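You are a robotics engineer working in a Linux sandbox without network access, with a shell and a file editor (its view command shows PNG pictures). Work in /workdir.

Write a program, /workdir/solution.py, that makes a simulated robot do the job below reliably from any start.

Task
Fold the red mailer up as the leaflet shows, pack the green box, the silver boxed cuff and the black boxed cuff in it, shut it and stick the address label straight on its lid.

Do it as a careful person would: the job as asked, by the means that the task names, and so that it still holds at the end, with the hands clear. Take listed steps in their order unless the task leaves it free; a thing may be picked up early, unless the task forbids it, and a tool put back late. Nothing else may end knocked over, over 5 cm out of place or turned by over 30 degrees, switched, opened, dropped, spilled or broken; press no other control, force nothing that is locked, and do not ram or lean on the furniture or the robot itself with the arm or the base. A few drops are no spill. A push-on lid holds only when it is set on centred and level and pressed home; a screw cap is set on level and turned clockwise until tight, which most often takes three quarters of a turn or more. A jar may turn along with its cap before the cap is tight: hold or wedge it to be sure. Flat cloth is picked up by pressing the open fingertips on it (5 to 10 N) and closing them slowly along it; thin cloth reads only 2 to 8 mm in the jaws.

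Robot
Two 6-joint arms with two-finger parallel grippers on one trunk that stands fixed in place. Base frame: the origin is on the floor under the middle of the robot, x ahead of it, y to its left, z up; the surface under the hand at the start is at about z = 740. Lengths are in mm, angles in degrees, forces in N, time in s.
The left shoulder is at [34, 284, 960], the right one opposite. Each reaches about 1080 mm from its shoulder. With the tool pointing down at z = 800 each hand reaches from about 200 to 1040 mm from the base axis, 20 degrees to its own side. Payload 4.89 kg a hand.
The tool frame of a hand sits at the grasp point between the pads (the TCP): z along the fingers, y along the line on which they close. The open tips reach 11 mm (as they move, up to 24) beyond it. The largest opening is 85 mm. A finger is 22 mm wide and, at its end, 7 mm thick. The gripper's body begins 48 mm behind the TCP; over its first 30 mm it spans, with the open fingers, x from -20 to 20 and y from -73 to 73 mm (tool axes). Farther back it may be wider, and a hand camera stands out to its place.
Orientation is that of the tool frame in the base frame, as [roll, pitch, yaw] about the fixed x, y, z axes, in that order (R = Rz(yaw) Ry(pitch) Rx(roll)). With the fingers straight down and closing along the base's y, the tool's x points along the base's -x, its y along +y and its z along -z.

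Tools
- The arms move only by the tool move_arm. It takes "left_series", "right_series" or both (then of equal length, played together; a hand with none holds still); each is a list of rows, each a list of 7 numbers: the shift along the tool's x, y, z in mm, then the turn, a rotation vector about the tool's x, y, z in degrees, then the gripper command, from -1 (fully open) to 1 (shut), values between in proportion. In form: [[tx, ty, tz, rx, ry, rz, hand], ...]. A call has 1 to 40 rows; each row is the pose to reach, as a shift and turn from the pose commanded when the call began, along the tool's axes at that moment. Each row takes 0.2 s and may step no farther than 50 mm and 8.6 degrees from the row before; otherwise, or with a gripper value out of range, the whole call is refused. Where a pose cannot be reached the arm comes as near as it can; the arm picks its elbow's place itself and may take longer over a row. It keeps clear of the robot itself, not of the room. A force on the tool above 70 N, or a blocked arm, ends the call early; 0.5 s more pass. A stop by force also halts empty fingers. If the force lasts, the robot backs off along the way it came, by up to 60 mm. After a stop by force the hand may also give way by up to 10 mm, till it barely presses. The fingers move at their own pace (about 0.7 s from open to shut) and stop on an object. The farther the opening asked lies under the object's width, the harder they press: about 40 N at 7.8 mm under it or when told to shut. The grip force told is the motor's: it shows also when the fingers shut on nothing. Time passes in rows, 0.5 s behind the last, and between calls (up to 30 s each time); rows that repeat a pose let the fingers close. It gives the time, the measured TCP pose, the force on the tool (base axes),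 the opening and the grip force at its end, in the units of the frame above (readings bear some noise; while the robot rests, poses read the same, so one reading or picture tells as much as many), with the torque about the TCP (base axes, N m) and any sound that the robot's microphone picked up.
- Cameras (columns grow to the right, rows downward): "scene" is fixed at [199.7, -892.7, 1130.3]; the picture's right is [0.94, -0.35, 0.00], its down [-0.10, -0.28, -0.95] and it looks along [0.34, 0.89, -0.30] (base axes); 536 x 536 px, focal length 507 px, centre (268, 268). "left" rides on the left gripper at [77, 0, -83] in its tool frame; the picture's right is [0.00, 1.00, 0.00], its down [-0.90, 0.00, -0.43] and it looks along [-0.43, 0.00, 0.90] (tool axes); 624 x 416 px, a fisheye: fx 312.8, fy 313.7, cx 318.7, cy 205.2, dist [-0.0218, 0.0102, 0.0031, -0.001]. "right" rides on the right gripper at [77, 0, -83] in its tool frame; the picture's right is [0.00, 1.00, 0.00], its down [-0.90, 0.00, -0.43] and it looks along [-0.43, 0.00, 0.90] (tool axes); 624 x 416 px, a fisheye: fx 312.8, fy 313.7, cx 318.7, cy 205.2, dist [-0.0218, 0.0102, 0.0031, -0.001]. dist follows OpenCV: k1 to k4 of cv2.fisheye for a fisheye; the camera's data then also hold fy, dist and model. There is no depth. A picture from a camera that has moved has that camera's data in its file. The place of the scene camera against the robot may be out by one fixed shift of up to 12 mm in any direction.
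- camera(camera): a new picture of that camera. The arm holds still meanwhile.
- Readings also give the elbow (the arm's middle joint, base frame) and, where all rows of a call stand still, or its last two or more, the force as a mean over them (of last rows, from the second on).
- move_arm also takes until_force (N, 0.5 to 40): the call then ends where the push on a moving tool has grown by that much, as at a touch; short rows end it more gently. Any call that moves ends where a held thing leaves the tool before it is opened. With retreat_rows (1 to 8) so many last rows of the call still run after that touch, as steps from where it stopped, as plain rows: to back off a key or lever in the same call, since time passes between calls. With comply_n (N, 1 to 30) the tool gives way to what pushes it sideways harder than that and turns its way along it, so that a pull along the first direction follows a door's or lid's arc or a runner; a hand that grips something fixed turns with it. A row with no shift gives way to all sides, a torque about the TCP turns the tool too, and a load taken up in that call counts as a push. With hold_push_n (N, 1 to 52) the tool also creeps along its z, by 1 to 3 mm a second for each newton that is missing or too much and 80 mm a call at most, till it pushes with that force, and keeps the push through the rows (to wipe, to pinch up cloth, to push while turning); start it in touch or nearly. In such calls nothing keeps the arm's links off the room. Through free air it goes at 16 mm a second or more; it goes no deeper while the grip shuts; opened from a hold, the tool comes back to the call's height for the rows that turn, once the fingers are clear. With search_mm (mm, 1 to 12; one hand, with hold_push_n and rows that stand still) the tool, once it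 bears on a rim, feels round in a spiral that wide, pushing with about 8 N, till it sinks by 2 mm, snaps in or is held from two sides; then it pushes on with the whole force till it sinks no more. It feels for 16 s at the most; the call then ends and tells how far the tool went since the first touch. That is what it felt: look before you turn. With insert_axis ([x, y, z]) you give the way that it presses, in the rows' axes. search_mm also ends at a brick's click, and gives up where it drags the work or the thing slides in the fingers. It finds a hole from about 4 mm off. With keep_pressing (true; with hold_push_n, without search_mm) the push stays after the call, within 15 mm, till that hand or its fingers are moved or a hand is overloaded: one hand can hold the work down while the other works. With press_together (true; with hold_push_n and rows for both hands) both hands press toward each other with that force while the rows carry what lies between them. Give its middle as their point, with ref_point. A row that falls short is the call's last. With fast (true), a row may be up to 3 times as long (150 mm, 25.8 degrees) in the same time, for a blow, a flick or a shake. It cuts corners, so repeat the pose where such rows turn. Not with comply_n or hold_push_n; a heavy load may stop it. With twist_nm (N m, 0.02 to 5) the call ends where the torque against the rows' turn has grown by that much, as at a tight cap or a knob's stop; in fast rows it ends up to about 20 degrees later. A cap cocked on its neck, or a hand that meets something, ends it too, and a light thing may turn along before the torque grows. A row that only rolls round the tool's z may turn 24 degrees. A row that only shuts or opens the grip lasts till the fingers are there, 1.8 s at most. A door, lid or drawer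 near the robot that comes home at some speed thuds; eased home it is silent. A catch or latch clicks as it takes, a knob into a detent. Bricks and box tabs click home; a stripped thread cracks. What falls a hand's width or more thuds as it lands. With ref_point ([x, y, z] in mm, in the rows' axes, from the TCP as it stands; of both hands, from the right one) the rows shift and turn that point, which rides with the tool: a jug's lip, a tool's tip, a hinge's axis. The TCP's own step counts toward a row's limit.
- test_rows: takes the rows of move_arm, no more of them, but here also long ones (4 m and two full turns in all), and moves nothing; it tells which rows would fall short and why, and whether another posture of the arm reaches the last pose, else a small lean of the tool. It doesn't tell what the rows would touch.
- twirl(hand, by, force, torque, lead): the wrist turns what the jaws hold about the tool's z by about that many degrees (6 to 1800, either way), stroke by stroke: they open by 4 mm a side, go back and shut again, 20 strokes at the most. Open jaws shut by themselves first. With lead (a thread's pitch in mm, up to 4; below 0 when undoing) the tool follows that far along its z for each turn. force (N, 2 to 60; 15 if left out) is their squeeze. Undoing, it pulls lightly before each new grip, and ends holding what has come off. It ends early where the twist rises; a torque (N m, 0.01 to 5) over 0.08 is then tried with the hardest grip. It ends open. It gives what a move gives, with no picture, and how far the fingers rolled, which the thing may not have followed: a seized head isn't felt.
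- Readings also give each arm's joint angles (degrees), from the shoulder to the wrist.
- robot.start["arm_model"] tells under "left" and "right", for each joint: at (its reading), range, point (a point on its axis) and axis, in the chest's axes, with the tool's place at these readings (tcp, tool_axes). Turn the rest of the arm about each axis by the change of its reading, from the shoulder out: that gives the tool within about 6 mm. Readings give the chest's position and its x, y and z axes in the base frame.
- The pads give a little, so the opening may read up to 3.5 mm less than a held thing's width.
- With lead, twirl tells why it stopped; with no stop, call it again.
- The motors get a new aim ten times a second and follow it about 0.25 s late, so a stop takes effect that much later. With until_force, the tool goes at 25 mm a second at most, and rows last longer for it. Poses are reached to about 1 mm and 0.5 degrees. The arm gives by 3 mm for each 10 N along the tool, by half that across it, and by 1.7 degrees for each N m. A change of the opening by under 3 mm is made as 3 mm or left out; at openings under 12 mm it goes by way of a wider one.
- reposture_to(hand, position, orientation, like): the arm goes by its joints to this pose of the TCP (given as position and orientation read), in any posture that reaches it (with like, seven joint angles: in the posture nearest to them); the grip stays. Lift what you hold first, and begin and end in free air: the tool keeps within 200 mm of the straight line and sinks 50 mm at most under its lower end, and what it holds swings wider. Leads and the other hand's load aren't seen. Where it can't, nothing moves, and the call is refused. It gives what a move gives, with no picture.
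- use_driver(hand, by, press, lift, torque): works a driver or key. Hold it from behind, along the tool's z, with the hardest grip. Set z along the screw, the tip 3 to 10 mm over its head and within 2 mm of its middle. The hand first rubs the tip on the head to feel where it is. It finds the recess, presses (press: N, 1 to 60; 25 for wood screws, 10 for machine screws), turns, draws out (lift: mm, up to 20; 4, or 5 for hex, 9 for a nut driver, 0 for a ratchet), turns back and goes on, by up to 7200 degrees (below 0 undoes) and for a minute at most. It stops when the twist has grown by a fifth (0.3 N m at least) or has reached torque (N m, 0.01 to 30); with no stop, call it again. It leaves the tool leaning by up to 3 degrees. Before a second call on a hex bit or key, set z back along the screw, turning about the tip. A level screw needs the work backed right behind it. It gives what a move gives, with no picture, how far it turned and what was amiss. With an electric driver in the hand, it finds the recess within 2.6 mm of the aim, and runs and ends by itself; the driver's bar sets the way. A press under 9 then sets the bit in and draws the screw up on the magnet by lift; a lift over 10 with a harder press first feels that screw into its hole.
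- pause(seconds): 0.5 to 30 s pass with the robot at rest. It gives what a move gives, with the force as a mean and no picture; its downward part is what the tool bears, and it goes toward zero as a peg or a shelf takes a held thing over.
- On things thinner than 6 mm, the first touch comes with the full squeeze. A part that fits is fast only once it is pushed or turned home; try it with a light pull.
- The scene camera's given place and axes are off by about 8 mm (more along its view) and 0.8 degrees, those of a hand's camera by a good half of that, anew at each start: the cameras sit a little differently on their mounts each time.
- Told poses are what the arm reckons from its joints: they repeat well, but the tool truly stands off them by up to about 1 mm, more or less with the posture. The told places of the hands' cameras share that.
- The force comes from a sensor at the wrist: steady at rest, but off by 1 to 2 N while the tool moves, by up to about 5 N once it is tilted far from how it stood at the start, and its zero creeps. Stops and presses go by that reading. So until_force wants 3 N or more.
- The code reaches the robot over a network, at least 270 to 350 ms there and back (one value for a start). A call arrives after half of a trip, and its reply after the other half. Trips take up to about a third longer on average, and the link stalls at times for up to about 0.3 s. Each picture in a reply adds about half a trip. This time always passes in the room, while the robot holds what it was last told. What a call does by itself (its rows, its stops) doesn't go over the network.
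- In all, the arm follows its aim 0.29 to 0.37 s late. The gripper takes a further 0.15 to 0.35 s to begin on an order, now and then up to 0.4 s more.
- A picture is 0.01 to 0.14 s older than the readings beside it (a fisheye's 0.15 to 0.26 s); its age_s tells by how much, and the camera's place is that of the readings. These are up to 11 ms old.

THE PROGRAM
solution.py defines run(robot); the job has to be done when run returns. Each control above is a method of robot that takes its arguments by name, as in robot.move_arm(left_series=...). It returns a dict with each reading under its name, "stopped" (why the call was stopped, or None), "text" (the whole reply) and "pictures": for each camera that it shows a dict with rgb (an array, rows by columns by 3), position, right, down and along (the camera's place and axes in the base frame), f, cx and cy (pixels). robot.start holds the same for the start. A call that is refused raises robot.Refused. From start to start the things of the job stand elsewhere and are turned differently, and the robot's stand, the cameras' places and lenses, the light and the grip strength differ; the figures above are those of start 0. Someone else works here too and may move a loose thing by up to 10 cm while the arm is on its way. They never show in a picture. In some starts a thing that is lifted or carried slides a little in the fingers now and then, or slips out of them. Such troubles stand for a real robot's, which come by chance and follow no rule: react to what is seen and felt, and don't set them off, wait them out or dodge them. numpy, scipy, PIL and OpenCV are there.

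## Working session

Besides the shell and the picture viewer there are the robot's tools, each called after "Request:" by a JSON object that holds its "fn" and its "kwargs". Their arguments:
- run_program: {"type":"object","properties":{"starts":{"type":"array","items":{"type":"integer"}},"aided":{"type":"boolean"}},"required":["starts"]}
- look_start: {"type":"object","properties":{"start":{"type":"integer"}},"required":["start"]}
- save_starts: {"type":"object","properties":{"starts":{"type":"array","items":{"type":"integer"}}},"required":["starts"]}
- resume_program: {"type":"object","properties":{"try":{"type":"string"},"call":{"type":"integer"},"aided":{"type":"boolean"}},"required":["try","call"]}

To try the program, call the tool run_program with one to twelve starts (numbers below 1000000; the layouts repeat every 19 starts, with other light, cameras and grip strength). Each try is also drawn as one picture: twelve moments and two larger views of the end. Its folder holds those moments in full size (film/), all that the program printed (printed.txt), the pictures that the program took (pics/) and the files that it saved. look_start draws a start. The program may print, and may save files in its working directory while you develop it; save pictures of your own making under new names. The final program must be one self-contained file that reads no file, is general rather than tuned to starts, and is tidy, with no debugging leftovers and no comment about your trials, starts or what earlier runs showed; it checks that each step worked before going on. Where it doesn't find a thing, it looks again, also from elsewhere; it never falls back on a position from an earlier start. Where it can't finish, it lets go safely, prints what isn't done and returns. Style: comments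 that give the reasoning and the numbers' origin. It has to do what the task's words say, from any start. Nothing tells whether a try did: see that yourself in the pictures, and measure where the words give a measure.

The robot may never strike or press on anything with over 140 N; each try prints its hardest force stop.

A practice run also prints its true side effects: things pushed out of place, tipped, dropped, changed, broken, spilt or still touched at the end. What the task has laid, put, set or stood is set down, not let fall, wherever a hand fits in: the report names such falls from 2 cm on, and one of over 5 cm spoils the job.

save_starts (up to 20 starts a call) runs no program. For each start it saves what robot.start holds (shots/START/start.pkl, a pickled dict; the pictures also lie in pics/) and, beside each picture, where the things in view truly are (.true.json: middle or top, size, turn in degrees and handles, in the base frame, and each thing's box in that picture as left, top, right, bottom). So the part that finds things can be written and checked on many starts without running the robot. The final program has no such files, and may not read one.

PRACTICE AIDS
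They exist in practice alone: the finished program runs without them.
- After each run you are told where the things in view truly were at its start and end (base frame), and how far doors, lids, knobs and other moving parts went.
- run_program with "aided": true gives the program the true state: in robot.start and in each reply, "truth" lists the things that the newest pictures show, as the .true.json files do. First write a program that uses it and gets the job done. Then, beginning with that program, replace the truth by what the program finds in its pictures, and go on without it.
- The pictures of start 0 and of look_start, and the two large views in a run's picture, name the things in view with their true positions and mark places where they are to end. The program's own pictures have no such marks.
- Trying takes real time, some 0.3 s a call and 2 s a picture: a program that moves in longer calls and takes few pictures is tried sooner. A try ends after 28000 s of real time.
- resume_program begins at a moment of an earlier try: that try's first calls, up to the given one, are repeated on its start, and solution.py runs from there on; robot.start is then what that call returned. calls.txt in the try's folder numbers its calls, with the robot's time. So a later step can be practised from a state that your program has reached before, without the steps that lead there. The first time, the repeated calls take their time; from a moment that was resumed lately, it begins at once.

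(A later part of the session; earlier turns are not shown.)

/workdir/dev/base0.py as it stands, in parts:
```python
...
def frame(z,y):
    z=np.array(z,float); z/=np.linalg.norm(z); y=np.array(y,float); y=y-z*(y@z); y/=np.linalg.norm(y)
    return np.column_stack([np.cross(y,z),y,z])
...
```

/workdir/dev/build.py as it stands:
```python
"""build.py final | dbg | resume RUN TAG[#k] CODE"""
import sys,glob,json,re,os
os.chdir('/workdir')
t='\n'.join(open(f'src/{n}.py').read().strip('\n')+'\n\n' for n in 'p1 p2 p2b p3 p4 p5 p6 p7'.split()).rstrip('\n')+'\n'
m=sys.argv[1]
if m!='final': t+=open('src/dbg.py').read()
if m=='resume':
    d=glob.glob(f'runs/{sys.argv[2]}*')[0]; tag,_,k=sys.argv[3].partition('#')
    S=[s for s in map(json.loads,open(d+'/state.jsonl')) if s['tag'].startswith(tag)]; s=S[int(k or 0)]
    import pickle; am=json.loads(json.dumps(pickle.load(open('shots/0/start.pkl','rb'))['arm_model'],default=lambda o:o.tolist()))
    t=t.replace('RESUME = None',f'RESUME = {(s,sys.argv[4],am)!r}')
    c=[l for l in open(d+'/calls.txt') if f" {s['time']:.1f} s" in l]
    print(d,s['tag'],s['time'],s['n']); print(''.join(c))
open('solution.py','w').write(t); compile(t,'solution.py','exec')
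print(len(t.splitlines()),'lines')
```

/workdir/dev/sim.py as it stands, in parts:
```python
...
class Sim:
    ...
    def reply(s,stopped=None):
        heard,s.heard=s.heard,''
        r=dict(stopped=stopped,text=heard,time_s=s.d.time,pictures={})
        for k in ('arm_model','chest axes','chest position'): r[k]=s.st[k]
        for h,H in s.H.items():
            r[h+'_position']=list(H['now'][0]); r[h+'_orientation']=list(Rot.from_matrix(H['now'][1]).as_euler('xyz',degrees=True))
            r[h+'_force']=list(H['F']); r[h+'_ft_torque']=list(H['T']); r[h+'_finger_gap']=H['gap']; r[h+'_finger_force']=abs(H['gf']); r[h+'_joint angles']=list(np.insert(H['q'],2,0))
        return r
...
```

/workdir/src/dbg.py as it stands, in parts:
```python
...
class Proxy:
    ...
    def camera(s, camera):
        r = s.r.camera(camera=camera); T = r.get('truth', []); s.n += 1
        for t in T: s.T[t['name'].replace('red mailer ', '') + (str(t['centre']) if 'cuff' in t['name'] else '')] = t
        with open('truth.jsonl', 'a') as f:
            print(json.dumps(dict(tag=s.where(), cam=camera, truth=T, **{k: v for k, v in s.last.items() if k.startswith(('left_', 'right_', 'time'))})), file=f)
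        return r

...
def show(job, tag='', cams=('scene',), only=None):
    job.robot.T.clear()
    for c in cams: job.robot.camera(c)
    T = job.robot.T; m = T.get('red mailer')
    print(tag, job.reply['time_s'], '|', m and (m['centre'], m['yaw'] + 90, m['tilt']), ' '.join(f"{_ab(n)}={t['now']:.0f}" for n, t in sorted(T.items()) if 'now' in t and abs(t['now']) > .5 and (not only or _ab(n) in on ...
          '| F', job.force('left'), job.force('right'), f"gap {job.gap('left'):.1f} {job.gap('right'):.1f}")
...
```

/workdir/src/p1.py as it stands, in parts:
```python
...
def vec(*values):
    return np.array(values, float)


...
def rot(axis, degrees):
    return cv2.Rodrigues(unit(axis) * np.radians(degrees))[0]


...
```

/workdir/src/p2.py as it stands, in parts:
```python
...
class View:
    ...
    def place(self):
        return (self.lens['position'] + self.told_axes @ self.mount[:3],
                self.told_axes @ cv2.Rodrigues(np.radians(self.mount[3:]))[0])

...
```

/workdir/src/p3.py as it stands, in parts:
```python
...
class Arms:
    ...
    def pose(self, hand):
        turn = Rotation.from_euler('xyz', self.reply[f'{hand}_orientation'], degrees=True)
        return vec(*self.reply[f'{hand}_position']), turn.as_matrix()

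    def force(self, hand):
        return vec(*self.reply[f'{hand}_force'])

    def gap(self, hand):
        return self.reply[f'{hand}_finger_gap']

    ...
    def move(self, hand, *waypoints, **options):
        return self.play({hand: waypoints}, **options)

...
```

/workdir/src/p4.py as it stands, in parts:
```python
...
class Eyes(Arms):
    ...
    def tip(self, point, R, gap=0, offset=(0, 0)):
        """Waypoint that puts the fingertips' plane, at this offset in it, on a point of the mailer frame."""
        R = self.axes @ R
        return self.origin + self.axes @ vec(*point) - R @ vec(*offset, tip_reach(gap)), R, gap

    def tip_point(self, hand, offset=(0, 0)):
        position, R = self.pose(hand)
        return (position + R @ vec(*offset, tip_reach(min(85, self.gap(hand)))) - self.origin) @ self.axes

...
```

```bash
cd /workdir && cat > solution.py <<'E'
import numpy as np
def rd(r,tag):
    print(tag, r['time_s'], 'L', r['left_position'], r['left_orientation'], r['left_force'], r['left_finger_gap'], 'R', r['right_position'], r['right_force'], (r['stopped'] or '')[:50])
def run(robot):
    rd(robot.start,'start')
    r=robot.camera(camera='scene')
    for t in r.get('truth',[]):
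        if 'mailer' in t['name']: print(t['name'], t.get('centre') or t.get('top'), t.get('yaw'), t.get('tilt'), t.get('now'))
    r=robot.camera(camera='left'); r=robot.camera(camera='right')
    for t in r.get('truth',[]):
        if 'mailer' in t['name']: print(t['name'], t.get('centre') or t.get('top'), t.get('yaw'), t.get('tilt'), t.get('now'))
E
grep -n "LOOK" runs/124_start135/log.txt | sed -n 9,14p; sed -n 200,345p runs/123_start135/calls.txt | awk '{printf "%s:%s:%s ", $1,$2,substr($4,1,3)}'
```

```text
93:LOOK t=170.2 place=[ 420.1 -175.4    0.1] err=[-0.9  1.6  0.1] tilt=0 agree=0.70 seen:  | true: rlw=79
104:LOOK t=198.3 place=[ 420.5 -175.3    0.3] err=[-0.5  1.7  0.3] tilt=0 agree=0.84 seen: b=82 l=-28 rw=-0 | true: lbe=-40 rbe=-40 rlw=-1
107:LOOK t=207.3 place=[ 420.4 -175.2    0.3] err=[-0.6  1.8  0.3] tilt=0 agree=0.73 seen:  | true: bw=82 fw=1 lbe=-40 l=-29 rbe=-40 rlw=-1
114:LOOK t=217.6 place=[ 499.7 -175.5    0.3] err=[-1.3  1.5  0.3] tilt=0 agree=0.85 seen:  | true: lbe=-33 rbe=-33 rlw=-1
119:LOOK t=223.2 place=[ 500.1 -174.8    0.4] err=[-0.9  2.2  0.4] tilt=0 agree=0.85 seen:  | true: bw=81 l=-29
123:LOOK t=230.3 place=[ 500.2 -174.9    0.4] err=[-0.8  2.1  0.4] tilt=0 agree=0.79 seen:  | true: bw=81 rbe=-33
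200:278.3:mov 201:279.4:mov 202:280.9:mov 203:282.3:mov 204:283.6:mov 205:285.1:mov 206:286.5:mov 207:287.6:mov 208:288.7:mov 209:289.8:mov 210:290.9:mov 211:292.1:mov 212:293.2:mov 213:294.3:mov 214:295.4:mov 215:296.5:mov 216:297.6:mov 217:298.8:mov 218:299.9:mov 219:301.0:mov 220:302.1:mov 221:303.2:mov 222:304.4:mov 223:305.9:mov 224:307.2:mov 225:310.4:mov 226:311.7:mov 227:313.6:mov 228:314.9:mov 229:316.6:mov 230:318.7:mov 231:319.0:cam 232:319.4:cam 233:319.9:cam 234:323.5:mov 235:325.4:mov 236:327.1:mov 237:329.4:mov 238:331.4:mov 239:333.5:mov 240:337.1:mov 241:337.4:cam 242:337.8:cam 243:338.3:cam 244:343.4:mov 245:344.5:mov 246:344.8:cam 247:345.3:cam 248:345.7:cam 249:347.7:mov 250:349.4:mov 251:351.6:mov 252:351.9:cam 253:352.3:cam 254:352.7:cam 255:354.4:mov 256:357.6:mov 257:358.9:mov 258:360.6:mov 259:361.9:mov 260:363.6:mov 261:365.8:mov 262:366.1:cam 263:366.5:cam 264:366.9:cam 265:370.6:mov 266:372.3:mov 267:374.0:mov 268:376.1:mov 269:378.0:mov 270:380.1:mov 271:382.9:mov 272:383.1:cam 273:383.6:cam 274:384.0:cam 275:389.1:mov 276:390.2:mov 277:390.5:cam 278:390.9:cam 279:391.4:cam 280:393.4:mov 281:395.1:mov 282:397.2:mov 283:397.5:cam 284:397.9:cam 285:398.4:cam 286:400.0:mov 287:402.3:mov 288:403.6:mov 289:405.3:mov 290:406.6:mov 291:408.4:mov 292:410.5:mov 293:410.8:cam 294:411.2:cam 295:411.7:cam 296:415.3:mov 297:417.2:mov 298:419.1:mov 299:421.2:mov 300:423.1:mov 301:425.5:mov 302:429.1:mov 303:429.4:cam 304:429.8:cam 305:430.2:cam 306:434.6:mov 307:435.9:mov 308:437.8:mov 309:439.1:mov 
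```

Request:
{"fn": "resume_program", "kwargs": {"try": "123_start135", "call": 170, "aided": true}}

```text
start 135: the program ran to its end; ended at 245 s after 3 calls; force stops 0; side effects: po mailer front is still touched; po mailer left front ear is still touched; picture: runs/125_start135/film.png
truly, at the start (base frame, mm): red mailer middle [436.0, -102.0, 741.0], turned -70.0 degrees; green box middle [417.0, 234.0, 751.0], turned 124.0 degrees; red mailer inside top [440.0, -100.0, 743.0], turned -70.0 degrees; boxed cuff middle [640.0, -328.0, 774.0], turned 163.0 degrees; boxed cuff middle [443.0, -432.0, 774.0], turned 160.0 degrees; address label middle [572.0, 269.0, 815.0], turned -91.0 degrees; label feeder middle [605.0, 269.0, 777.0], turned -91.0 degrees; red mailer left lid wing middle [589.0, 95.0, 741.0], turned to 0.0 degrees (shut 90.0, open 0.0); red mailer right inner wall middle [518.0, -325.0, 741.0], turned to 0.0 degrees (shut 90.0, open 0.0); red mailer right wall top middle [504.0, -286.0, 741.0], turned to 0.0 degrees (shut 90.0, open 0.0); red mailer left back ear middle [486.0, 66.0, 741.0], turned to 0.0 degrees (shut 90.0, open 0.0); red mailer lid middle [634.0, -29.0, 741.0], turned to -0.0 degrees (shut 90.0, open 0.0); red mailer tuck flap middle [728.0, 5.0, 741.0], turned to -0.0 degrees (shut 90.0, open 0.0); red mailer right outer wall middle [489.0, -245.0, 741.0], turned to -0.0 degrees (shut 90.0, open 0.0); red mailer right back ear middle [583.0, -197.0, 741.0], turned to 0.0 degrees (shut 90.0, open 0.0); red mailer back wall middle [536.0, -65.0, 741.0], turned to -0.0 degrees (shut 90.0, open 0.0)
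truly, at the end (base frame, mm): red mailer middle [500.0, -179.0, 742.0], turned -90.0 degrees; green box middle [417.0, 234.0, 751.0], turned 124.0 degrees; red mailer inside top [504.0, -179.0, 743.0], turned -90.0 degrees; boxed cuff middle [692.0, -629.0, 774.0], turned -180.0 degrees; address label middle [572.0, 269.0, 815.0], turned -91.0 degrees; red mailer left front ear middle [395.0, -39.0, 741.0], turned to -0.0 degrees (shut 90.0, open 0.0); red mailer front wall middle [395.0, -179.0, 741.0], turned to 0.0 degrees (shut 90.0, open 0.0); red mailer left outer wall middle [499.0, -26.0, 742.0], turned to -0.0 degrees (shut 90.0, open 0.0); red mailer right front ear middle [397.0, -320.0, 742.0], turned to 0.0 degrees (shut 90.0, open 0.0); red mailer left wall top middle [499.0, 17.0, 742.0], turned to 0.0 degrees (shut 90.0, open 0.0); red mailer left inner wall middle [499.0, 59.0, 742.0], turned to 0.0 degrees (shut 90.0, open 0.0); red mailer right outer wall middle [501.0, -332.0, 742.0], turned to 0.0 degrees (shut 90.0, open 0.0); red mailer back wall middle [573.0, -178.0, 781.0], turned to 81.5 degrees (shut 90.0, open 0.0); red mailer left back ear middle [588.0, -43.0, 777.0], turned to -33.7 degrees (shut 90.0, open 0.0); red mailer right wall top middle [502.0, -375.0, 742.0], turned to 0.0 degrees (shut 90.0, open 0.0); red mailer right back ear middle [590.0, -313.0, 777.0], turned to -33.7 degrees (shut 90.0, open 0.0)
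truly, parts that move: red mailer left lid wing turns from 90 (shut) to 0 (open) degrees: 0 at the start, 0 to 0 on the way, 0 at the end; red mailer right inner wall turns from 90 (shut) to 0 (open) degrees: 0 at the start, 0 to 0 on the way, 0 at the end; red mailer right wall top turns from 90 (shut) to 0 (open) degrees: 0 at the start, 0 to 0 on the way, 0 at the end; red mailer left back ear turns from 90 (shut) to 0 (open) degrees: 0 at the start, -40.4 to 0 on the way, -33.7 at the end; red mailer lid turns from 90 (shut) to 0 (open) degrees: -0 at the start, -60.2 to -0 on the way, -29.5 at the end; red mailer tuck flap turns from 90 (shut) to 0 (open) degrees: -0 at the start, -0 to 0.1 on the way, 0.1 at the end; red mailer right outer wall turns from 90 (shut) to 0 (open) degrees: -0 at the start, -0 to -0 on the way, 0 at the end; red mailer right back ear turns from 90 (shut) to 0 (open) degrees: 0 at the start, -78.8 to 0 on the way, -33.7 at the end
start 243.2 L [398.6, -47.8, 757.6] [-176.9, -0.1, -179.2] [-1.2, 2.5, 4.6] 79.5 R [394.6, -201.4, 766.5] [-3.0, -0.2, 19.4] 
red mailer [500.0, -179.0, 742.0] -90.0 0 None
red mailer inside [504.0, -179.0, 743.0] -90.0 None None
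red mailer left front ear [395.0, -39.0, 741.0] None None -0.0
red mailer front wall [395.0, -179.0, 741.0] None None 0.0
red mailer left outer wall [499.0, -26.0, 742.0] None None -0.0
red mailer right front ear [397.0, -320.0, 742.0] None None 0.0
red mailer left wall top [499.0, 17.0, 742.0] None None 0.0
red mailer left inner wall [499.0, 59.0, 742.0] None None 0.0
red mailer right outer wall [501.0, -332.0, 742.0] None None 0.0
red mailer back wall [573.0, -178.0, 781.0] None None 81.5
red mailer left back ear [588.0, -43.0, 777.0] None None -33.7
red mailer right wall top [502.0, -375.0, 742.0] None None 0.0
red mailer [500.0, -179.0, 742.0] -90.0 0 None
red mailer inside [504.0, -179.0, 743.0] -90.0 None None
red mailer left front ear [395.0, -39.0, 741.0] None None -0.0
red mailer front wall [395.0, -179.0, 741.0] None None 0.0
red mailer left outer wall [499.0, -26.0, 742.0] None None -0.0
red mailer right front ear [397.0, -320.0, 742.0] None None 0.0
red mailer left wall top [499.0, 17.0, 742.0] None None 0.0
red mailer left inner wall [499.0, 59.0, 742.0] None None 0.0
red mailer right outer wall [501.0, -332.0, 742.0] None None 0.0
red mailer back wall [573.0, -178.0, 781.0] None None 81.5
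red mailer left back ear [588.0, -43.0, 777.0] None None -33.7
red mailer right wall top [502.0, -375.0, 742.0] None None 0.0
red mailer right back ear [590.0, -313.0, 777.0] None None -33.7
```

```bash
cd /workdir && cat > /tmp/c.py <<'E'
hand='left'
p,R=job.pose(hand)
print('start',p,job.force(hand),job.reply['left_orientation'])
job.place=vec(500.6,-175.7,0.8)
edge,inward=vec(-100,170,0),-Y
upright = frame(-Z, inward)
if upright[0, 0] > 0: upright = frame(-Z, -inward)
outer = -np.sign(inward @ upright[:, 1]) / 2
def at(distance, height, tilt=3.5, gap=78):
    R = rot(np.cross(Z, inward), -tilt) @ upright
    return job.tip(edge + inward * distance + Z * height, R, gap, (0, outer * gap))
print('aim', at(-10,8)[0])
job.place[:2]+= (p-at(-10,8)[0])[:2]
print(job.place)
def pr(t): print(t, job.pose(hand)[0], job.force(hand), np.round(job.tip_point(hand,(0,outer*78)),2).tolist(), job.gap(hand), job.reply['left_orientation'])
pr('8')
job.move(hand, at(-10,-6), until_force=3); pr('touch')
level = job.tip_point(hand, (0, outer * 78))[2] + 0.3
job.move(hand, at(-7, level + 0.8), at(-4, level)); pr(-4)
for d in range(-3,6):
    job.move(hand, at(d, level)); pr(d)
show(job,'',only=['lfe','fw'])
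E
python dev/build.py resume 124_start135 raise_front "$(cat /tmp/c.py)"; sed -n '/def tip(/,/def check_unmoved/p' src/p4.py | head -40
```

```text
runs/124_start135 raise_front  217.6 149
146 217.6 s move_arm

1879 lines
    def tip(self, point, R, gap=0, offset=(0, 0)):
        """Waypoint that puts the fingertips' plane, at this offset in it, on a point of the mailer frame."""
        R = self.axes @ R
        return self.origin + self.axes @ vec(*point) - R @ vec(*offset, tip_reach(gap)), R, gap

    def tip_point(self, hand, offset=(0, 0)):
        position, R = self.pose(hand)
        return (position + R @ vec(*offset, tip_reach(min(85, self.gap(hand)))) - self.origin) @ self.axes

    def local(self, place):
        """A place on the table in the mailer frame."""
        return ((vec(*place[:2], TABLE) - self.origin) @ self.axes)[:2]

    def in_tray(self, place):
        return bool((np.abs(self.local(place)) < (HALF_DEPTH, 113)).all())

    def view(self, camera):
        """A new picture, its colour cast taken out by bringing the table to a set tint."""
        arms = np.vstack([self.arm_points(hand) for hand in HAND.values()])
        view = View(camera, self.robot.camera(camera=camera)['pictures'][camera], self.mounts[camera], arms)
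        if camera not in self.gains:
            # The middle of the table shows mostly wood, once the red card and dark things are left out.
            table = view.sample(view.project(grid((0, 0, 0), np.arange(330, 780, 8), np.arange(-500, 400, 8), 0)))
            table = table[(contrast(table, 0, 1) < 0.2) & (table[..., 1] > 70)]
            if len(table) > 500:
                tint = np.median(table, 0)
                self.gains[camera] = (WOOD_TINT * tint[1] / tint).astype(np.float32)
        view.rgb = view.rgb * self.gains.get(camera, 1)
        return view

    def survey(self):
        """Find the flat blank, and use its known outline to find how each camera sits on its mount."""
        flat = np.zeros(len(MAILER.creases))
        for _ in range(3):
            views = [self.view(camera) for camera in CAMERAS]
            card = np.vstack([v.on_level(np.argwhere(red(v.rgb) > 0)[:, ::-1], 3) for v in views])
            if len(card) > 2000:
                # The middle of the blank's area lies some 70 mm toward the lid from the floor's.
                state = search(MAILER, np.r_[np.median(card, 0)[:2] - (70, 0), 0, flat], views, 180, 45)
                self.place = state[:3]
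```

Request:
{"fn": "resume_program", "kwargs": {"try": "123_start135", "call": 162, "aided": true}}

```text
start 135: the program ran to its end; ended at 247 s after 12 calls; force stops 0; side effects: po mailer front is still touched; po mailer left front ear is still touched; picture: runs/126_start135/film.png
truly, at the start (base frame, mm): red mailer middle [436.0, -102.0, 741.0], turned -70.0 degrees; green box middle [417.0, 234.0, 751.0], turned 124.0 degrees; red mailer inside top [440.0, -100.0, 743.0], turned -70.0 degrees; boxed cuff middle [640.0, -328.0, 774.0], turned 163.0 degrees; boxed cuff middle [443.0, -432.0, 774.0], turned 160.0 degrees; address label middle [572.0, 269.0, 815.0], turned -91.0 degrees; label feeder middle [605.0, 269.0, 777.0], turned -91.0 degrees; red mailer left lid wing middle [589.0, 95.0, 741.0], turned to 0.0 degrees (shut 90.0, open 0.0); red mailer right inner wall middle [518.0, -325.0, 741.0], turned to 0.0 degrees (shut 90.0, open 0.0); red mailer right wall top middle [504.0, -286.0, 741.0], turned to 0.0 degrees (shut 90.0, open 0.0); red mailer left back ear middle [486.0, 66.0, 741.0], turned to 0.0 degrees (shut 90.0, open 0.0); red mailer lid middle [634.0, -29.0, 741.0], turned to -0.0 degrees (shut 90.0, open 0.0); red mailer tuck flap middle [728.0, 5.0, 741.0], turned to -0.0 degrees (shut 90.0, open 0.0); red mailer right outer wall middle [489.0, -245.0, 741.0], turned to -0.0 degrees (shut 90.0, open 0.0); red mailer right back ear middle [583.0, -197.0, 741.0], turned to 0.0 degrees (shut 90.0, open 0.0); red mailer back wall middle [536.0, -65.0, 741.0], turned to -0.0 degrees (shut 90.0, open 0.0)
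truly, at the end (base frame, mm): red mailer middle [500.0, -179.0, 742.0], turned -90.0 degrees; green box middle [417.0, 234.0, 751.0], turned 124.0 degrees; red mailer inside top [504.0, -179.0, 743.0], turned -90.0 degrees; boxed cuff middle [692.0, -629.0, 774.0], turned -180.0 degrees; boxed cuff middle [540.0, -631.0, 774.0], turned 180.0 degrees; address label middle [572.0, 269.0, 815.0], turned -91.0 degrees; red mailer left front ear middle [395.0, -40.0, 741.0], turned to -0.0 degrees (shut 90.0, open 0.0); red mailer front wall middle [395.0, -180.0, 741.0], turned to 0.0 degrees (shut 90.0, open 0.0); red mailer left outer wall middle [499.0, -26.0, 742.0], turned to 0.0 degrees (shut 90.0, open 0.0); red mailer left wall top middle [499.0, 17.0, 742.0], turned to 0.0 degrees (shut 90.0, open 0.0); red mailer right front ear middle [397.0, -320.0, 742.0], turned to 0.0 degrees (shut 90.0, open 0.0); red mailer left inner wall middle [499.0, 59.0, 742.0], turned to 0.0 degrees (shut 90.0, open 0.0); red mailer right outer wall middle [502.0, -332.0, 742.0], turned to 0.0 degrees (shut 90.0, open 0.0); red mailer back wall middle [573.0, -179.0, 781.0], turned to 81.5 degrees (shut 90.0, open 0.0); red mailer left back ear middle [588.0, -43.0, 777.0], turned to -33.7 degrees (shut 90.0, open 0.0); red mailer right wall top middle [502.0, -375.0, 742.0], turned to 0.0 degrees (shut 90.0, open 0.0)
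truly, parts that move: red mailer left lid wing turns from 90 (shut) to 0 (open) degrees: 0 at the start, 0 to 0 on the way, 0 at the end; red mailer right inner wall turns from 90 (shut) to 0 (open) degrees: 0 at the start, 0 to 0 on the way, 0 at the end; red mailer right wall top turns from 90 (shut) to 0 (open) degrees: 0 at the start, 0 to 0 on the way, 0 at the end; red mailer left back ear turns from 90 (shut) to 0 (open) degrees: 0 at the start, -40.4 to 0 on the way, -33.7 at the end; red mailer lid turns from 90 (shut) to 0 (open) degrees: -0 at the start, -60.2 to -0 on the way, -29.5 at the end; red mailer tuck flap turns from 90 (shut) to 0 (open) degrees: -0 at the start, -0 to 0.1 on the way, 0.1 at the end; red mailer right outer wall turns from 90 (shut) to 0 (open) degrees: -0 at the start, -0 to -0 on the way, 0 at the end; red mailer right back ear turns from 90 (shut) to 0 (open) degrees: 0 at the start, -78.8 to 0 on the way, -33.7 at the end
start [396.9 -35.3 764.3] [-0.7 -0.5  0.4] [-176.7, -0.1, -179.1]
aim [398.6 -35.2 764.2]
[ 498.9 -175.8    0.8]
8 [396.9 -35.3 764.3] [-0.7 -0.5  0.4] [-100.09, 180.07, 8.52] 78.9 [-176.7, -0.1, -179.1]
touch [396.6 -35.3 755.5] [-0.7 -0.4  1.9] [-100.39, 180.08, -0.28] 78.9 [-176.7, -0.1, -179.1]
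-4 [397.2 -40.9 755.9] [-0.8  0.4  0.3] [-99.87, 174.44, 0.06] 78.9 [-176.6, -0.1, -179.1]
-3 [397.5 -42.3 756.1] [-0.8  0.1  0.1] [-99.59, 173.04, 0.26] 78.9 [-176.6, -0.1, -179.1]
-2 [397.4 -43.5 756.1] [-0.8  0.4  0.3] [-99.71, 171.84, 0.26] 78.9 [-176.6, -0.1, -179.1]
-1 [397.5 -43.6 756.1] [-0.9  0.2  0.6] [-99.61, 171.74, 0.26] 78.9 [-176.6, -0.1, -179.1]
0 [397.5 -45.1 756. ] [-0.7  0.   0.3] [-99.63, 170.24, 0.16] 78.9 [-176.6, -0.1, -179.1]
1 [397.6 -45.5 755.7] [-0.3  2.4  1. ] [-99.47, 169.9, 0.1] 79.2 [-176.8, -0.1, -179.2]
2 [397.5 -45.7 755.6] [0.  4.  0.5] [-99.57, 169.7, 0.0] 79.2 [-176.8, -0.1, -179.2]
3 [397.5 -46.2 755.4] [-0.7  8.5  1.7] [-99.58, 169.22, 0.13] 80.1 [-176.8, -0.1, -179.2]
4 [397.5 -46.2 755.5] [-0.9  8.4  1.8] [-99.58, 169.19, 0.16] 80.1 [-176.7, -0.1, -179.2]
5 [397.4 -46.9 755.3] [0.5 9.7 1.3] [-99.6, 168.5, 0.08] 80.4 [-176.7, 0.0, -179.3]
 246.6 | ([500.0, -179.0, 742.0], 0.0, 0)  | F [0.5 9.7 1.3] [-2.8 -2.1 19. ] gap 80.4 0.0
end 246.6 calls 12
```

```bash
cd /workdir && cat > solution.py <<'E'
def run(robot):
    r=robot.start
    print(r['time_s'], 'L', r['left_position'], r['left_orientation'], r['left_force'], r['left_finger_gap'], r['stopped'])
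    print(r['text'][:600])
E
```

```text
(no output)
```

Request:
{"fn": "resume_program", "kwargs": {"try": "123_start135", "call": 163}}

```text
start 135: the program ran to its end; ended at 235 s after 0 calls; force stops 0; side effects: po mailer front is still touched; picture: runs/127_start135/film.png
truly, at the start (base frame, mm): red mailer middle [436.0, -102.0, 741.0], turned -70.0 degrees; green box middle [417.0, 234.0, 751.0], turned 124.0 degrees; red mailer inside top [440.0, -100.0, 743.0], turned -70.0 degrees; boxed cuff middle [640.0, -328.0, 774.0], turned 163.0 degrees; boxed cuff middle [443.0, -432.0, 774.0], turned 160.0 degrees; address label middle [572.0, 269.0, 815.0], turned -91.0 degrees; label feeder middle [605.0, 269.0, 777.0], turned -91.0 degrees; red mailer left lid wing middle [589.0, 95.0, 741.0], turned to 0.0 degrees (shut 90.0, open 0.0); red mailer right inner wall middle [518.0, -325.0, 741.0], turned to 0.0 degrees (shut 90.0, open 0.0); red mailer right wall top middle [504.0, -286.0, 741.0], turned to 0.0 degrees (shut 90.0, open 0.0); red mailer left back ear middle [486.0, 66.0, 741.0], turned to 0.0 degrees (shut 90.0, open 0.0); red mailer lid middle [634.0, -29.0, 741.0], turned to -0.0 degrees (shut 90.0, open 0.0); red mailer tuck flap middle [728.0, 5.0, 741.0], turned to -0.0 degrees (shut 90.0, open 0.0); red mailer right outer wall middle [489.0, -245.0, 741.0], turned to -0.0 degrees (shut 90.0, open 0.0); red mailer right back ear middle [583.0, -197.0, 741.0], turned to 0.0 degrees (shut 90.0, open 0.0); red mailer back wall middle [536.0, -65.0, 741.0], turned to -0.0 degrees (shut 90.0, open 0.0)
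truly, at the end (base frame, mm): red mailer middle [500.0, -179.0, 742.0], turned -90.0 degrees; green box middle [417.0, 234.0, 751.0], turned 124.0 degrees; red mailer inside top [504.0, -179.0, 743.0], turned -90.0 degrees; boxed cuff middle [692.0, -629.0, 774.0], turned -180.0 degrees; address label middle [572.0, 269.0, 815.0], turned -91.0 degrees; red mailer left front ear middle [395.0, -39.0, 742.0], turned to 0.0 degrees (shut 90.0, open 0.0); red mailer front wall middle [395.0, -179.0, 741.0], turned to -0.0 degrees (shut 90.0, open 0.0); red mailer left outer wall middle [499.0, -26.0, 742.0], turned to -0.0 degrees (shut 90.0, open 0.0); red mailer left wall top middle [499.0, 17.0, 742.0], turned to 0.0 degrees (shut 90.0, open 0.0); red mailer right front ear middle [397.0, -320.0, 742.0], turned to 0.0 degrees (shut 90.0, open 0.0); red mailer left inner wall middle [499.0, 59.0, 742.0], turned to 0.0 degrees (shut 90.0, open 0.0); red mailer right outer wall middle [501.0, -332.0, 742.0], turned to 0.0 degrees (shut 90.0, open 0.0); red mailer back wall middle [573.0, -178.0, 781.0], turned to 81.5 degrees (shut 90.0, open 0.0); red mailer left back ear middle [588.0, -43.0, 777.0], turned to -33.7 degrees (shut 90.0, open 0.0); red mailer right wall top middle [502.0, -375.0, 742.0], turned to 0.0 degrees (shut 90.0, open 0.0); red mailer right back ear middle [590.0, -313.0, 777.0], turned to -33.7 degrees (shut 90.0, open 0.0)
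truly, parts that move: red mailer left lid wing turns from 90 (shut) to 0 (open) degrees: 0 at the start, 0 to 0 on the way, 0 at the end; red mailer right inner wall turns from 90 (shut) to 0 (open) degrees: 0 at the start, 0 to 0 on the way, 0 at the end; red mailer right wall top turns from 90 (shut) to 0 (open) degrees: 0 at the start, 0 to 0 on the way, 0 at the end; red mailer left back ear turns from 90 (shut) to 0 (open) degrees: 0 at the start, -33.7 to 0 on the way, -33.7 at the end; red mailer lid turns from 90 (shut) to 0 (open) degrees: -0 at the start, -0 to -0 on the way, -0 at the end; red mailer tuck flap turns from 90 (shut) to 0 (open) degrees: -0 at the start, -0 to -0 on the way, -0 at the end; red mailer right outer wall turns from 90 (shut) to 0 (open) degrees: -0 at the start, -0 to -0 on the way, 0 at the end; red mailer right back ear turns from 90 (shut) to 0 (open) degrees: 0 at the start, -33.7 to 0 on the way, -33.7 at the end
235.1 L [396.8, -35.4, 755.5] [-176.7, -0.1, -179.1] [-0.6, -1.1, 2.3] 78.9 stopped in row 1 (left hand): the force on the tool changed by as much as was asked; the commanded pose now lies on the row's line, as far along as the tool got
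time_s: 235.1
left_position: [396.8, -35.4, 755.5]
left_orientation: [-176.7, -0.1, -179.1]
left_force: [-0.6, -1.1, 2.3]
left_ft_torque: [0.13, -0.16, 0.0]
left_finger_gap: 78.9
left_finger_force: 0.3
left_joint angles: [38.7, 31.8, 0.0, 114.9, 148.7, 87.4, 39.6]
left_elbow: [231.0, 274.1, 1320.9]
right_position: [394.6, -201.4, 766.5]
right_orientation: [169.7, 0.0, -179.7]
right_force: [-2.9, -0.1, 19.0]
right_still pressing with: 20
right_ft_torque: [-0.02, 0.16, -0.02]
right_finger_gap: 0.0
right_finger_force: 23.3
right_joint angles: [6.8, 15.8, 0.0, 143.6, 160.5, 79.7, 6.6]
right_elbow:
```

Request:
{"fn": "resume_program", "kwargs": {"try": "123_start135", "call": 167}}

```text
start 135: the program ran to its end; ended at 240 s after 0 calls; force stops 0; side effects: po mailer front is still touched; picture: runs/128_start135/film.png
truly, at the start (base frame, mm): red mailer middle [436.0, -102.0, 741.0], turned -70.0 degrees; green box middle [417.0, 234.0, 751.0], turned 124.0 degrees; red mailer inside top [440.0, -100.0, 743.0], turned -70.0 degrees; boxed cuff middle [640.0, -328.0, 774.0], turned 163.0 degrees; boxed cuff middle [443.0, -432.0, 774.0], turned 160.0 degrees; address label middle [572.0, 269.0, 815.0], turned -91.0 degrees; label feeder middle [605.0, 269.0, 777.0], turned -91.0 degrees; red mailer left lid wing middle [589.0, 95.0, 741.0], turned to 0.0 degrees (shut 90.0, open 0.0); red mailer right inner wall middle [518.0, -325.0, 741.0], turned to 0.0 degrees (shut 90.0, open 0.0); red mailer right wall top middle [504.0, -286.0, 741.0], turned to 0.0 degrees (shut 90.0, open 0.0); red mailer left back ear middle [486.0, 66.0, 741.0], turned to 0.0 degrees (shut 90.0, open 0.0); red mailer lid middle [634.0, -29.0, 741.0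], turned to -0.0 degrees (shut 90.0, open 0.0); red mailer tuck flap middle [728.0, 5.0, 741.0], turned to -0.0 degrees (shut 90.0, open 0.0); red mailer right outer wall middle [489.0, -245.0, 741.0], turned to -0.0 degrees (shut 90.0, open 0.0); red mailer right back ear middle [583.0, -197.0, 741.0], turned to 0.0 degrees (shut 90.0, open 0.0); red mailer back wall middle [536.0, -65.0, 741.0], turned to -0.0 degrees (shut 90.0, open 0.0)
truly, at the end (base frame, mm): red mailer middle [500.0, -179.0, 742.0], turned -90.0 degrees; green box middle [417.0, 234.0, 751.0], turned 124.0 degrees; red mailer inside top [504.0, -179.0, 743.0], turned -90.0 degrees; boxed cuff middle [692.0, -629.0, 774.0], turned -180.0 degrees; address label middle [572.0, 269.0, 815.0], turned -91.0 degrees; red mailer left front ear middle [395.0, -39.0, 742.0], turned to 0.0 degrees (shut 90.0, open 0.0); red mailer front wall middle [395.0, -179.0, 741.0], turned to -0.0 degrees (shut 90.0, open 0.0); red mailer left outer wall middle [499.0, -26.0, 742.0], turned to -0.0 degrees (shut 90.0, open 0.0); red mailer left wall top middle [499.0, 17.0, 742.0], turned to 0.0 degrees (shut 90.0, open 0.0); red mailer right front ear middle [397.0, -320.0, 742.0], turned to 0.0 degrees (shut 90.0, open 0.0); red mailer left inner wall middle [499.0, 59.0, 742.0], turned to 0.0 degrees (shut 90.0, open 0.0); red mailer right outer wall middle [501.0, -332.0, 742.0], turned to 0.0 degrees (shut 90.0, open 0.0); red mailer back wall middle [573.0, -178.0, 781.0], turned to 81.5 degrees (shut 90.0, open 0.0); red mailer left back ear middle [588.0, -43.0, 777.0], turned to -33.7 degrees (shut 90.0, open 0.0); red mailer right wall top middle [502.0, -375.0, 742.0], turned to 0.0 degrees (shut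 90.0, open 0.0); red mailer right back ear middle [590.0, -313.0, 777.0], turned to -33.7 degrees (shut 90.0, open 0.0)
truly, parts that move: red mailer left lid wing turns from 90 (shut) to 0 (open) degrees: 0 at the start, 0 to 0 on the way, 0 at the end; red mailer right inner wall turns from 90 (shut) to 0 (open) degrees: 0 at the start, 0 to 0 on the way, 0 at the end; red mailer right wall top turns from 90 (shut) to 0 (open) degrees: 0 at the start, 0 to 0 on the way, 0 at the end; red mailer left back ear turns from 90 (shut) to 0 (open) degrees: 0 at the start, -33.7 to 0 on the way, -33.7 at the end; red mailer lid turns from 90 (shut) to 0 (open) degrees: -0 at the start, -0 to -0 on the way, -0 at the end; red mailer tuck flap turns from 90 (shut) to 0 (open) degrees: -0 at the start, -0 to -0 on the way, -0 at the end; red mailer right outer wall turns from 90 (shut) to 0 (open) degrees: -0 at the start, -0 to -0 on the way, 0 at the end; red mailer right back ear turns from 90 (shut) to 0 (open) degrees: 0 at the start, -33.7 to 0 on the way, -33.7 at the end
239.8 L [398.3, -44.7, 756.2] [-176.6, -0.1, -179.1] [-0.8, 0.2, 0.5] 78.9 None
time_s: 239.8
left_position: [398.3, -44.7, 756.2]
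left_orientation: [-176.6, -0.1, -179.1]
left_force: [-0.8, 0.2, 0.5]
left_ft_torque: [-0.03, -0.12, 0.0]
left_finger_gap: 78.9
left_finger_force: 0.1
left_joint angles: [39.3, 32.4, 0.0, 113.5, 148.0, 87.4, 40.2]
left_elbow: [232.0, 270.1, 1318.9]
right_position: [394.6, -201.4, 766.5]
right_orientation: [169.7, 0.0, -179.7]
right_force: [-3.1, -0.2, 19.2]
right_still pressing with: 20
right_ft_torque: [-0.04, 0.14, 0.0]
right_finger_gap: 0.0
right_finger_force: 23.3
right_joint angles: [6.8, 15.8, 0.0, 143.6, 160.5, 79.7, 6.6]
right_elbow: [
```

Request:
{"fn": "resume_program", "kwargs": {"try": "123_start135", "call": 168}}

```text
start 135: the program ran to its end; ended at 241 s after 0 calls; force stops 0; side effects: po mailer front is still touched; po mailer left front ear is still touched; picture: runs/129_start135/film.png
truly, at the start (base frame, mm): red mailer middle [436.0, -102.0, 741.0], turned -70.0 degrees; green box middle [417.0, 234.0, 751.0], turned 124.0 degrees; red mailer inside top [440.0, -100.0, 743.0], turned -70.0 degrees; boxed cuff middle [640.0, -328.0, 774.0], turned 163.0 degrees; boxed cuff middle [443.0, -432.0, 774.0], turned 160.0 degrees; address label middle [572.0, 269.0, 815.0], turned -91.0 degrees; label feeder middle [605.0, 269.0, 777.0], turned -91.0 degrees; red mailer left lid wing middle [589.0, 95.0, 741.0], turned to 0.0 degrees (shut 90.0, open 0.0); red mailer right inner wall middle [518.0, -325.0, 741.0], turned to 0.0 degrees (shut 90.0, open 0.0); red mailer right wall top middle [504.0, -286.0, 741.0], turned to 0.0 degrees (shut 90.0, open 0.0); red mailer left back ear middle [486.0, 66.0, 741.0], turned to 0.0 degrees (shut 90.0, open 0.0); red mailer lid middle [634.0, -29.0, 741.0], turned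 to -0.0 degrees (shut 90.0, open 0.0); red mailer tuck flap middle [728.0, 5.0, 741.0], turned to -0.0 degrees (shut 90.0, open 0.0); red mailer right outer wall middle [489.0, -245.0, 741.0], turned to -0.0 degrees (shut 90.0, open 0.0); red mailer right back ear middle [583.0, -197.0, 741.0], turned to 0.0 degrees (shut 90.0, open 0.0); red mailer back wall middle [536.0, -65.0, 741.0], turned to -0.0 degrees (shut 90.0, open 0.0)
truly, at the end (base frame, mm): red mailer middle [500.0, -179.0, 742.0], turned -90.0 degrees; green box middle [417.0, 234.0, 751.0], turned 124.0 degrees; red mailer inside top [504.0, -179.0, 743.0], turned -90.0 degrees; boxed cuff middle [692.0, -629.0, 774.0], turned -180.0 degrees; address label middle [572.0, 269.0, 815.0], turned -91.0 degrees; red mailer left front ear middle [395.0, -39.0, 742.0], turned to 0.0 degrees (shut 90.0, open 0.0); red mailer front wall middle [395.0, -179.0, 741.0], turned to -0.0 degrees (shut 90.0, open 0.0); red mailer left outer wall middle [499.0, -26.0, 742.0], turned to -0.0 degrees (shut 90.0, open 0.0); red mailer left wall top middle [499.0, 17.0, 742.0], turned to 0.0 degrees (shut 90.0, open 0.0); red mailer right front ear middle [397.0, -320.0, 742.0], turned to 0.0 degrees (shut 90.0, open 0.0); red mailer left inner wall middle [499.0, 59.0, 742.0], turned to 0.0 degrees (shut 90.0, open 0.0); red mailer right outer wall middle [501.0, -332.0, 742.0], turned to 0.0 degrees (shut 90.0, open 0.0); red mailer back wall middle [573.0, -178.0, 781.0], turned to 81.5 degrees (shut 90.0, open 0.0); red mailer left back ear middle [588.0, -43.0, 777.0], turned to -33.7 degrees (shut 90.0, open 0.0); red mailer right wall top middle [502.0, -375.0, 742.0], turned to 0.0 degrees (shut 90.0, open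 0.0); red mailer right back ear middle [590.0, -313.0, 777.0], turned to -33.7 degrees (shut 90.0, open 0.0)
truly, parts that move: red mailer left lid wing turns from 90 (shut) to 0 (open) degrees: 0 at the start, 0 to 0 on the way, 0 at the end; red mailer right inner wall turns from 90 (shut) to 0 (open) degrees: 0 at the start, 0 to 0 on the way, 0 at the end; red mailer right wall top turns from 90 (shut) to 0 (open) degrees: 0 at the start, 0 to 0 on the way, 0 at the end; red mailer left back ear turns from 90 (shut) to 0 (open) degrees: 0 at the start, -33.7 to 0 on the way, -33.7 at the end; red mailer lid turns from 90 (shut) to 0 (open) degrees: -0 at the start, -0 to -0 on the way, -0 at the end; red mailer tuck flap turns from 90 (shut) to 0 (open) degrees: -0 at the start, -0 to -0 on the way, -0 at the end; red mailer right outer wall turns from 90 (shut) to 0 (open) degrees: -0 at the start, -0 to -0 on the way, 0 at the end; red mailer right back ear turns from 90 (shut) to 0 (open) degrees: 0 at the start, -33.7 to 0 on the way, -33.7 at the end
240.9 L [398.5, -45.5, 756.3] [-176.7, -0.1, -179.2] [-0.2, 2.3, 0.2] 79.2 None
time_s: 240.9
left_position: [398.5, -45.5, 756.3]
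left_orientation: [-176.7, -0.1, -179.2]
left_force: [-0.2, 2.3, 0.2]
left_ft_torque: [0.01, -0.08, -0.03]
left_finger_gap: 79.2
left_finger_force: 0.7
left_joint angles: [39.4, 32.5, 0.0, 113.3, 147.9, 87.4, 40.3]
left_elbow: [232.0, 270.1, 1317.9]
right_position: [394.6, -201.4, 766.5]
right_orientation: [169.7, 0.0, -179.7]
right_force: [-3.1, -0.5, 19.2]
right_still pressing with: 20
right_ft_torque: [-0.01, 0.17, -0.02]
right_finger_gap: 0.0
right_finger_force: 23.3
right_joint angles: [6.8, 15.8, 0.0, 143.6, 160.5, 79.7, 6.6]
right_elbow
```

Request:
{"fn": "resume_program", "kwargs": {"try": "123_start135", "call": 184}}

```text
start 135: the program ran to its end; ended at 260 s after 0 calls; force stops 0; side effects: po mailer front is still touched; picture: runs/130_start135/film.png
truly, at the start (base frame, mm): red mailer middle [436.0, -102.0, 741.0], turned -70.0 degrees; green box middle [417.0, 234.0, 751.0], turned 124.0 degrees; red mailer inside top [440.0, -100.0, 743.0], turned -70.0 degrees; boxed cuff middle [640.0, -328.0, 774.0], turned 163.0 degrees; boxed cuff middle [443.0, -432.0, 774.0], turned 160.0 degrees; address label middle [572.0, 269.0, 815.0], turned -91.0 degrees; label feeder middle [605.0, 269.0, 777.0], turned -91.0 degrees; red mailer left lid wing middle [589.0, 95.0, 741.0], turned to 0.0 degrees (shut 90.0, open 0.0); red mailer right inner wall middle [518.0, -325.0, 741.0], turned to 0.0 degrees (shut 90.0, open 0.0); red mailer right wall top middle [504.0, -286.0, 741.0], turned to 0.0 degrees (shut 90.0, open 0.0); red mailer left back ear middle [486.0, 66.0, 741.0], turned to 0.0 degrees (shut 90.0, open 0.0); red mailer lid middle [634.0, -29.0, 741.0], turned to -0.0 degrees (shut 90.0, open 0.0); red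 mailer tuck flap middle [728.0, 5.0, 741.0], turned to -0.0 degrees (shut 90.0, open 0.0); red mailer right outer wall middle [489.0, -245.0, 741.0], turned to -0.0 degrees (shut 90.0, open 0.0); red mailer right back ear middle [583.0, -197.0, 741.0], turned to 0.0 degrees (shut 90.0, open 0.0); red mailer back wall middle [536.0, -65.0, 741.0], turned to -0.0 degrees (shut 90.0, open 0.0)
truly, at the end (base frame, mm): red mailer middle [500.0, -179.0, 742.0], turned -90.0 degrees; green box middle [417.0, 234.0, 751.0], turned 124.0 degrees; red mailer inside top [504.0, -179.0, 743.0], turned -90.0 degrees; boxed cuff middle [692.0, -629.0, 774.0], turned -180.0 degrees; address label middle [572.0, 269.0, 815.0], turned -91.0 degrees; red mailer left front ear middle [395.0, -39.0, 741.0], turned to 0.0 degrees (shut 90.0, open 0.0); red mailer front wall middle [395.0, -179.0, 741.0], turned to -0.0 degrees (shut 90.0, open 0.0); red mailer left outer wall middle [499.0, -26.0, 742.0], turned to -0.0 degrees (shut 90.0, open 0.0); red mailer left wall top middle [499.0, 17.0, 742.0], turned to 0.0 degrees (shut 90.0, open 0.0); red mailer right front ear middle [397.0, -320.0, 742.0], turned to 0.0 degrees (shut 90.0, open 0.0); red mailer left inner wall middle [499.0, 59.0, 742.0], turned to 0.0 degrees (shut 90.0, open 0.0); red mailer right outer wall middle [501.0, -332.0, 742.0], turned to 0.0 degrees (shut 90.0, open 0.0); red mailer back wall middle [573.0, -178.0, 781.0], turned to 81.5 degrees (shut 90.0, open 0.0); red mailer left back ear middle [588.0, -43.0, 777.0], turned to -33.7 degrees (shut 90.0, open 0.0); red mailer right wall top middle [502.0, -375.0, 742.0], turned to 0.0 degrees (shut 90.0, open 0.0); red mailer right back ear middle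 [590.0, -313.0, 777.0], turned to -33.7 degrees (shut 90.0, open 0.0)
truly, parts that move: red mailer left lid wing turns from 90 (shut) to 0 (open) degrees: 0 at the start, 0 to 0 on the way, 0 at the end; red mailer right inner wall turns from 90 (shut) to 0 (open) degrees: 0 at the start, 0 to 0 on the way, 0 at the end; red mailer right wall top turns from 90 (shut) to 0 (open) degrees: 0 at the start, 0 to 0 on the way, 0 at the end; red mailer left back ear turns from 90 (shut) to 0 (open) degrees: 0 at the start, -33.7 to 0 on the way, -33.7 at the end; red mailer lid turns from 90 (shut) to 0 (open) degrees: -0 at the start, -0 to -0 on the way, -0 at the end; red mailer tuck flap turns from 90 (shut) to 0 (open) degrees: -0 at the start, -0 to -0 on the way, -0 at the end; red mailer right outer wall turns from 90 (shut) to 0 (open) degrees: -0 at the start, -0 to -0 on the way, 0 at the end; red mailer right back ear turns from 90 (shut) to 0 (open) degrees: 0 at the start, -33.7 to 0 on the way, -33.7 at the end
260.1 L [398.1, -36.3, 755.6] [-176.7, -0.1, -179.1] [0.0, -0.5, 1.5] 78.9 stopped in row 1 (left hand): the force on the tool changed by as much as was asked; the commanded pose now lies on the row's line, as far along as the tool got
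time_s: 260.1
left_position: [398.1, -36.3, 755.6]
left_orientation: [-176.7, -0.1, -179.1]
left_force: [0.0, -0.5, 1.5]
left_ft_torque: [0.06, -0.05, 0.0]
left_finger_gap: 78.9
left_finger_force: 0.3
left_joint angles: [38.7, 31.9, 0.0, 114.6, 148.6, 87.4, 39.6]
left_elbow: [231.0, 274.1, 1320.9]
right_position: [394.7, -201.4, 766.5]
right_orientation: [169.7, 0.0, -179.7]
right_force: [-2.8, -0.5, 19.0]
right_still pressing with: 20
right_ft_torque: [0.0, 0.16, -0.01]
right_finger_gap: 0.0
right_finger_force: 23.3
right_joint angles: [6.8, 15.8, 0.0, 143.6, 160.5, 79.7, 6.6]
right_elbow: [1
```

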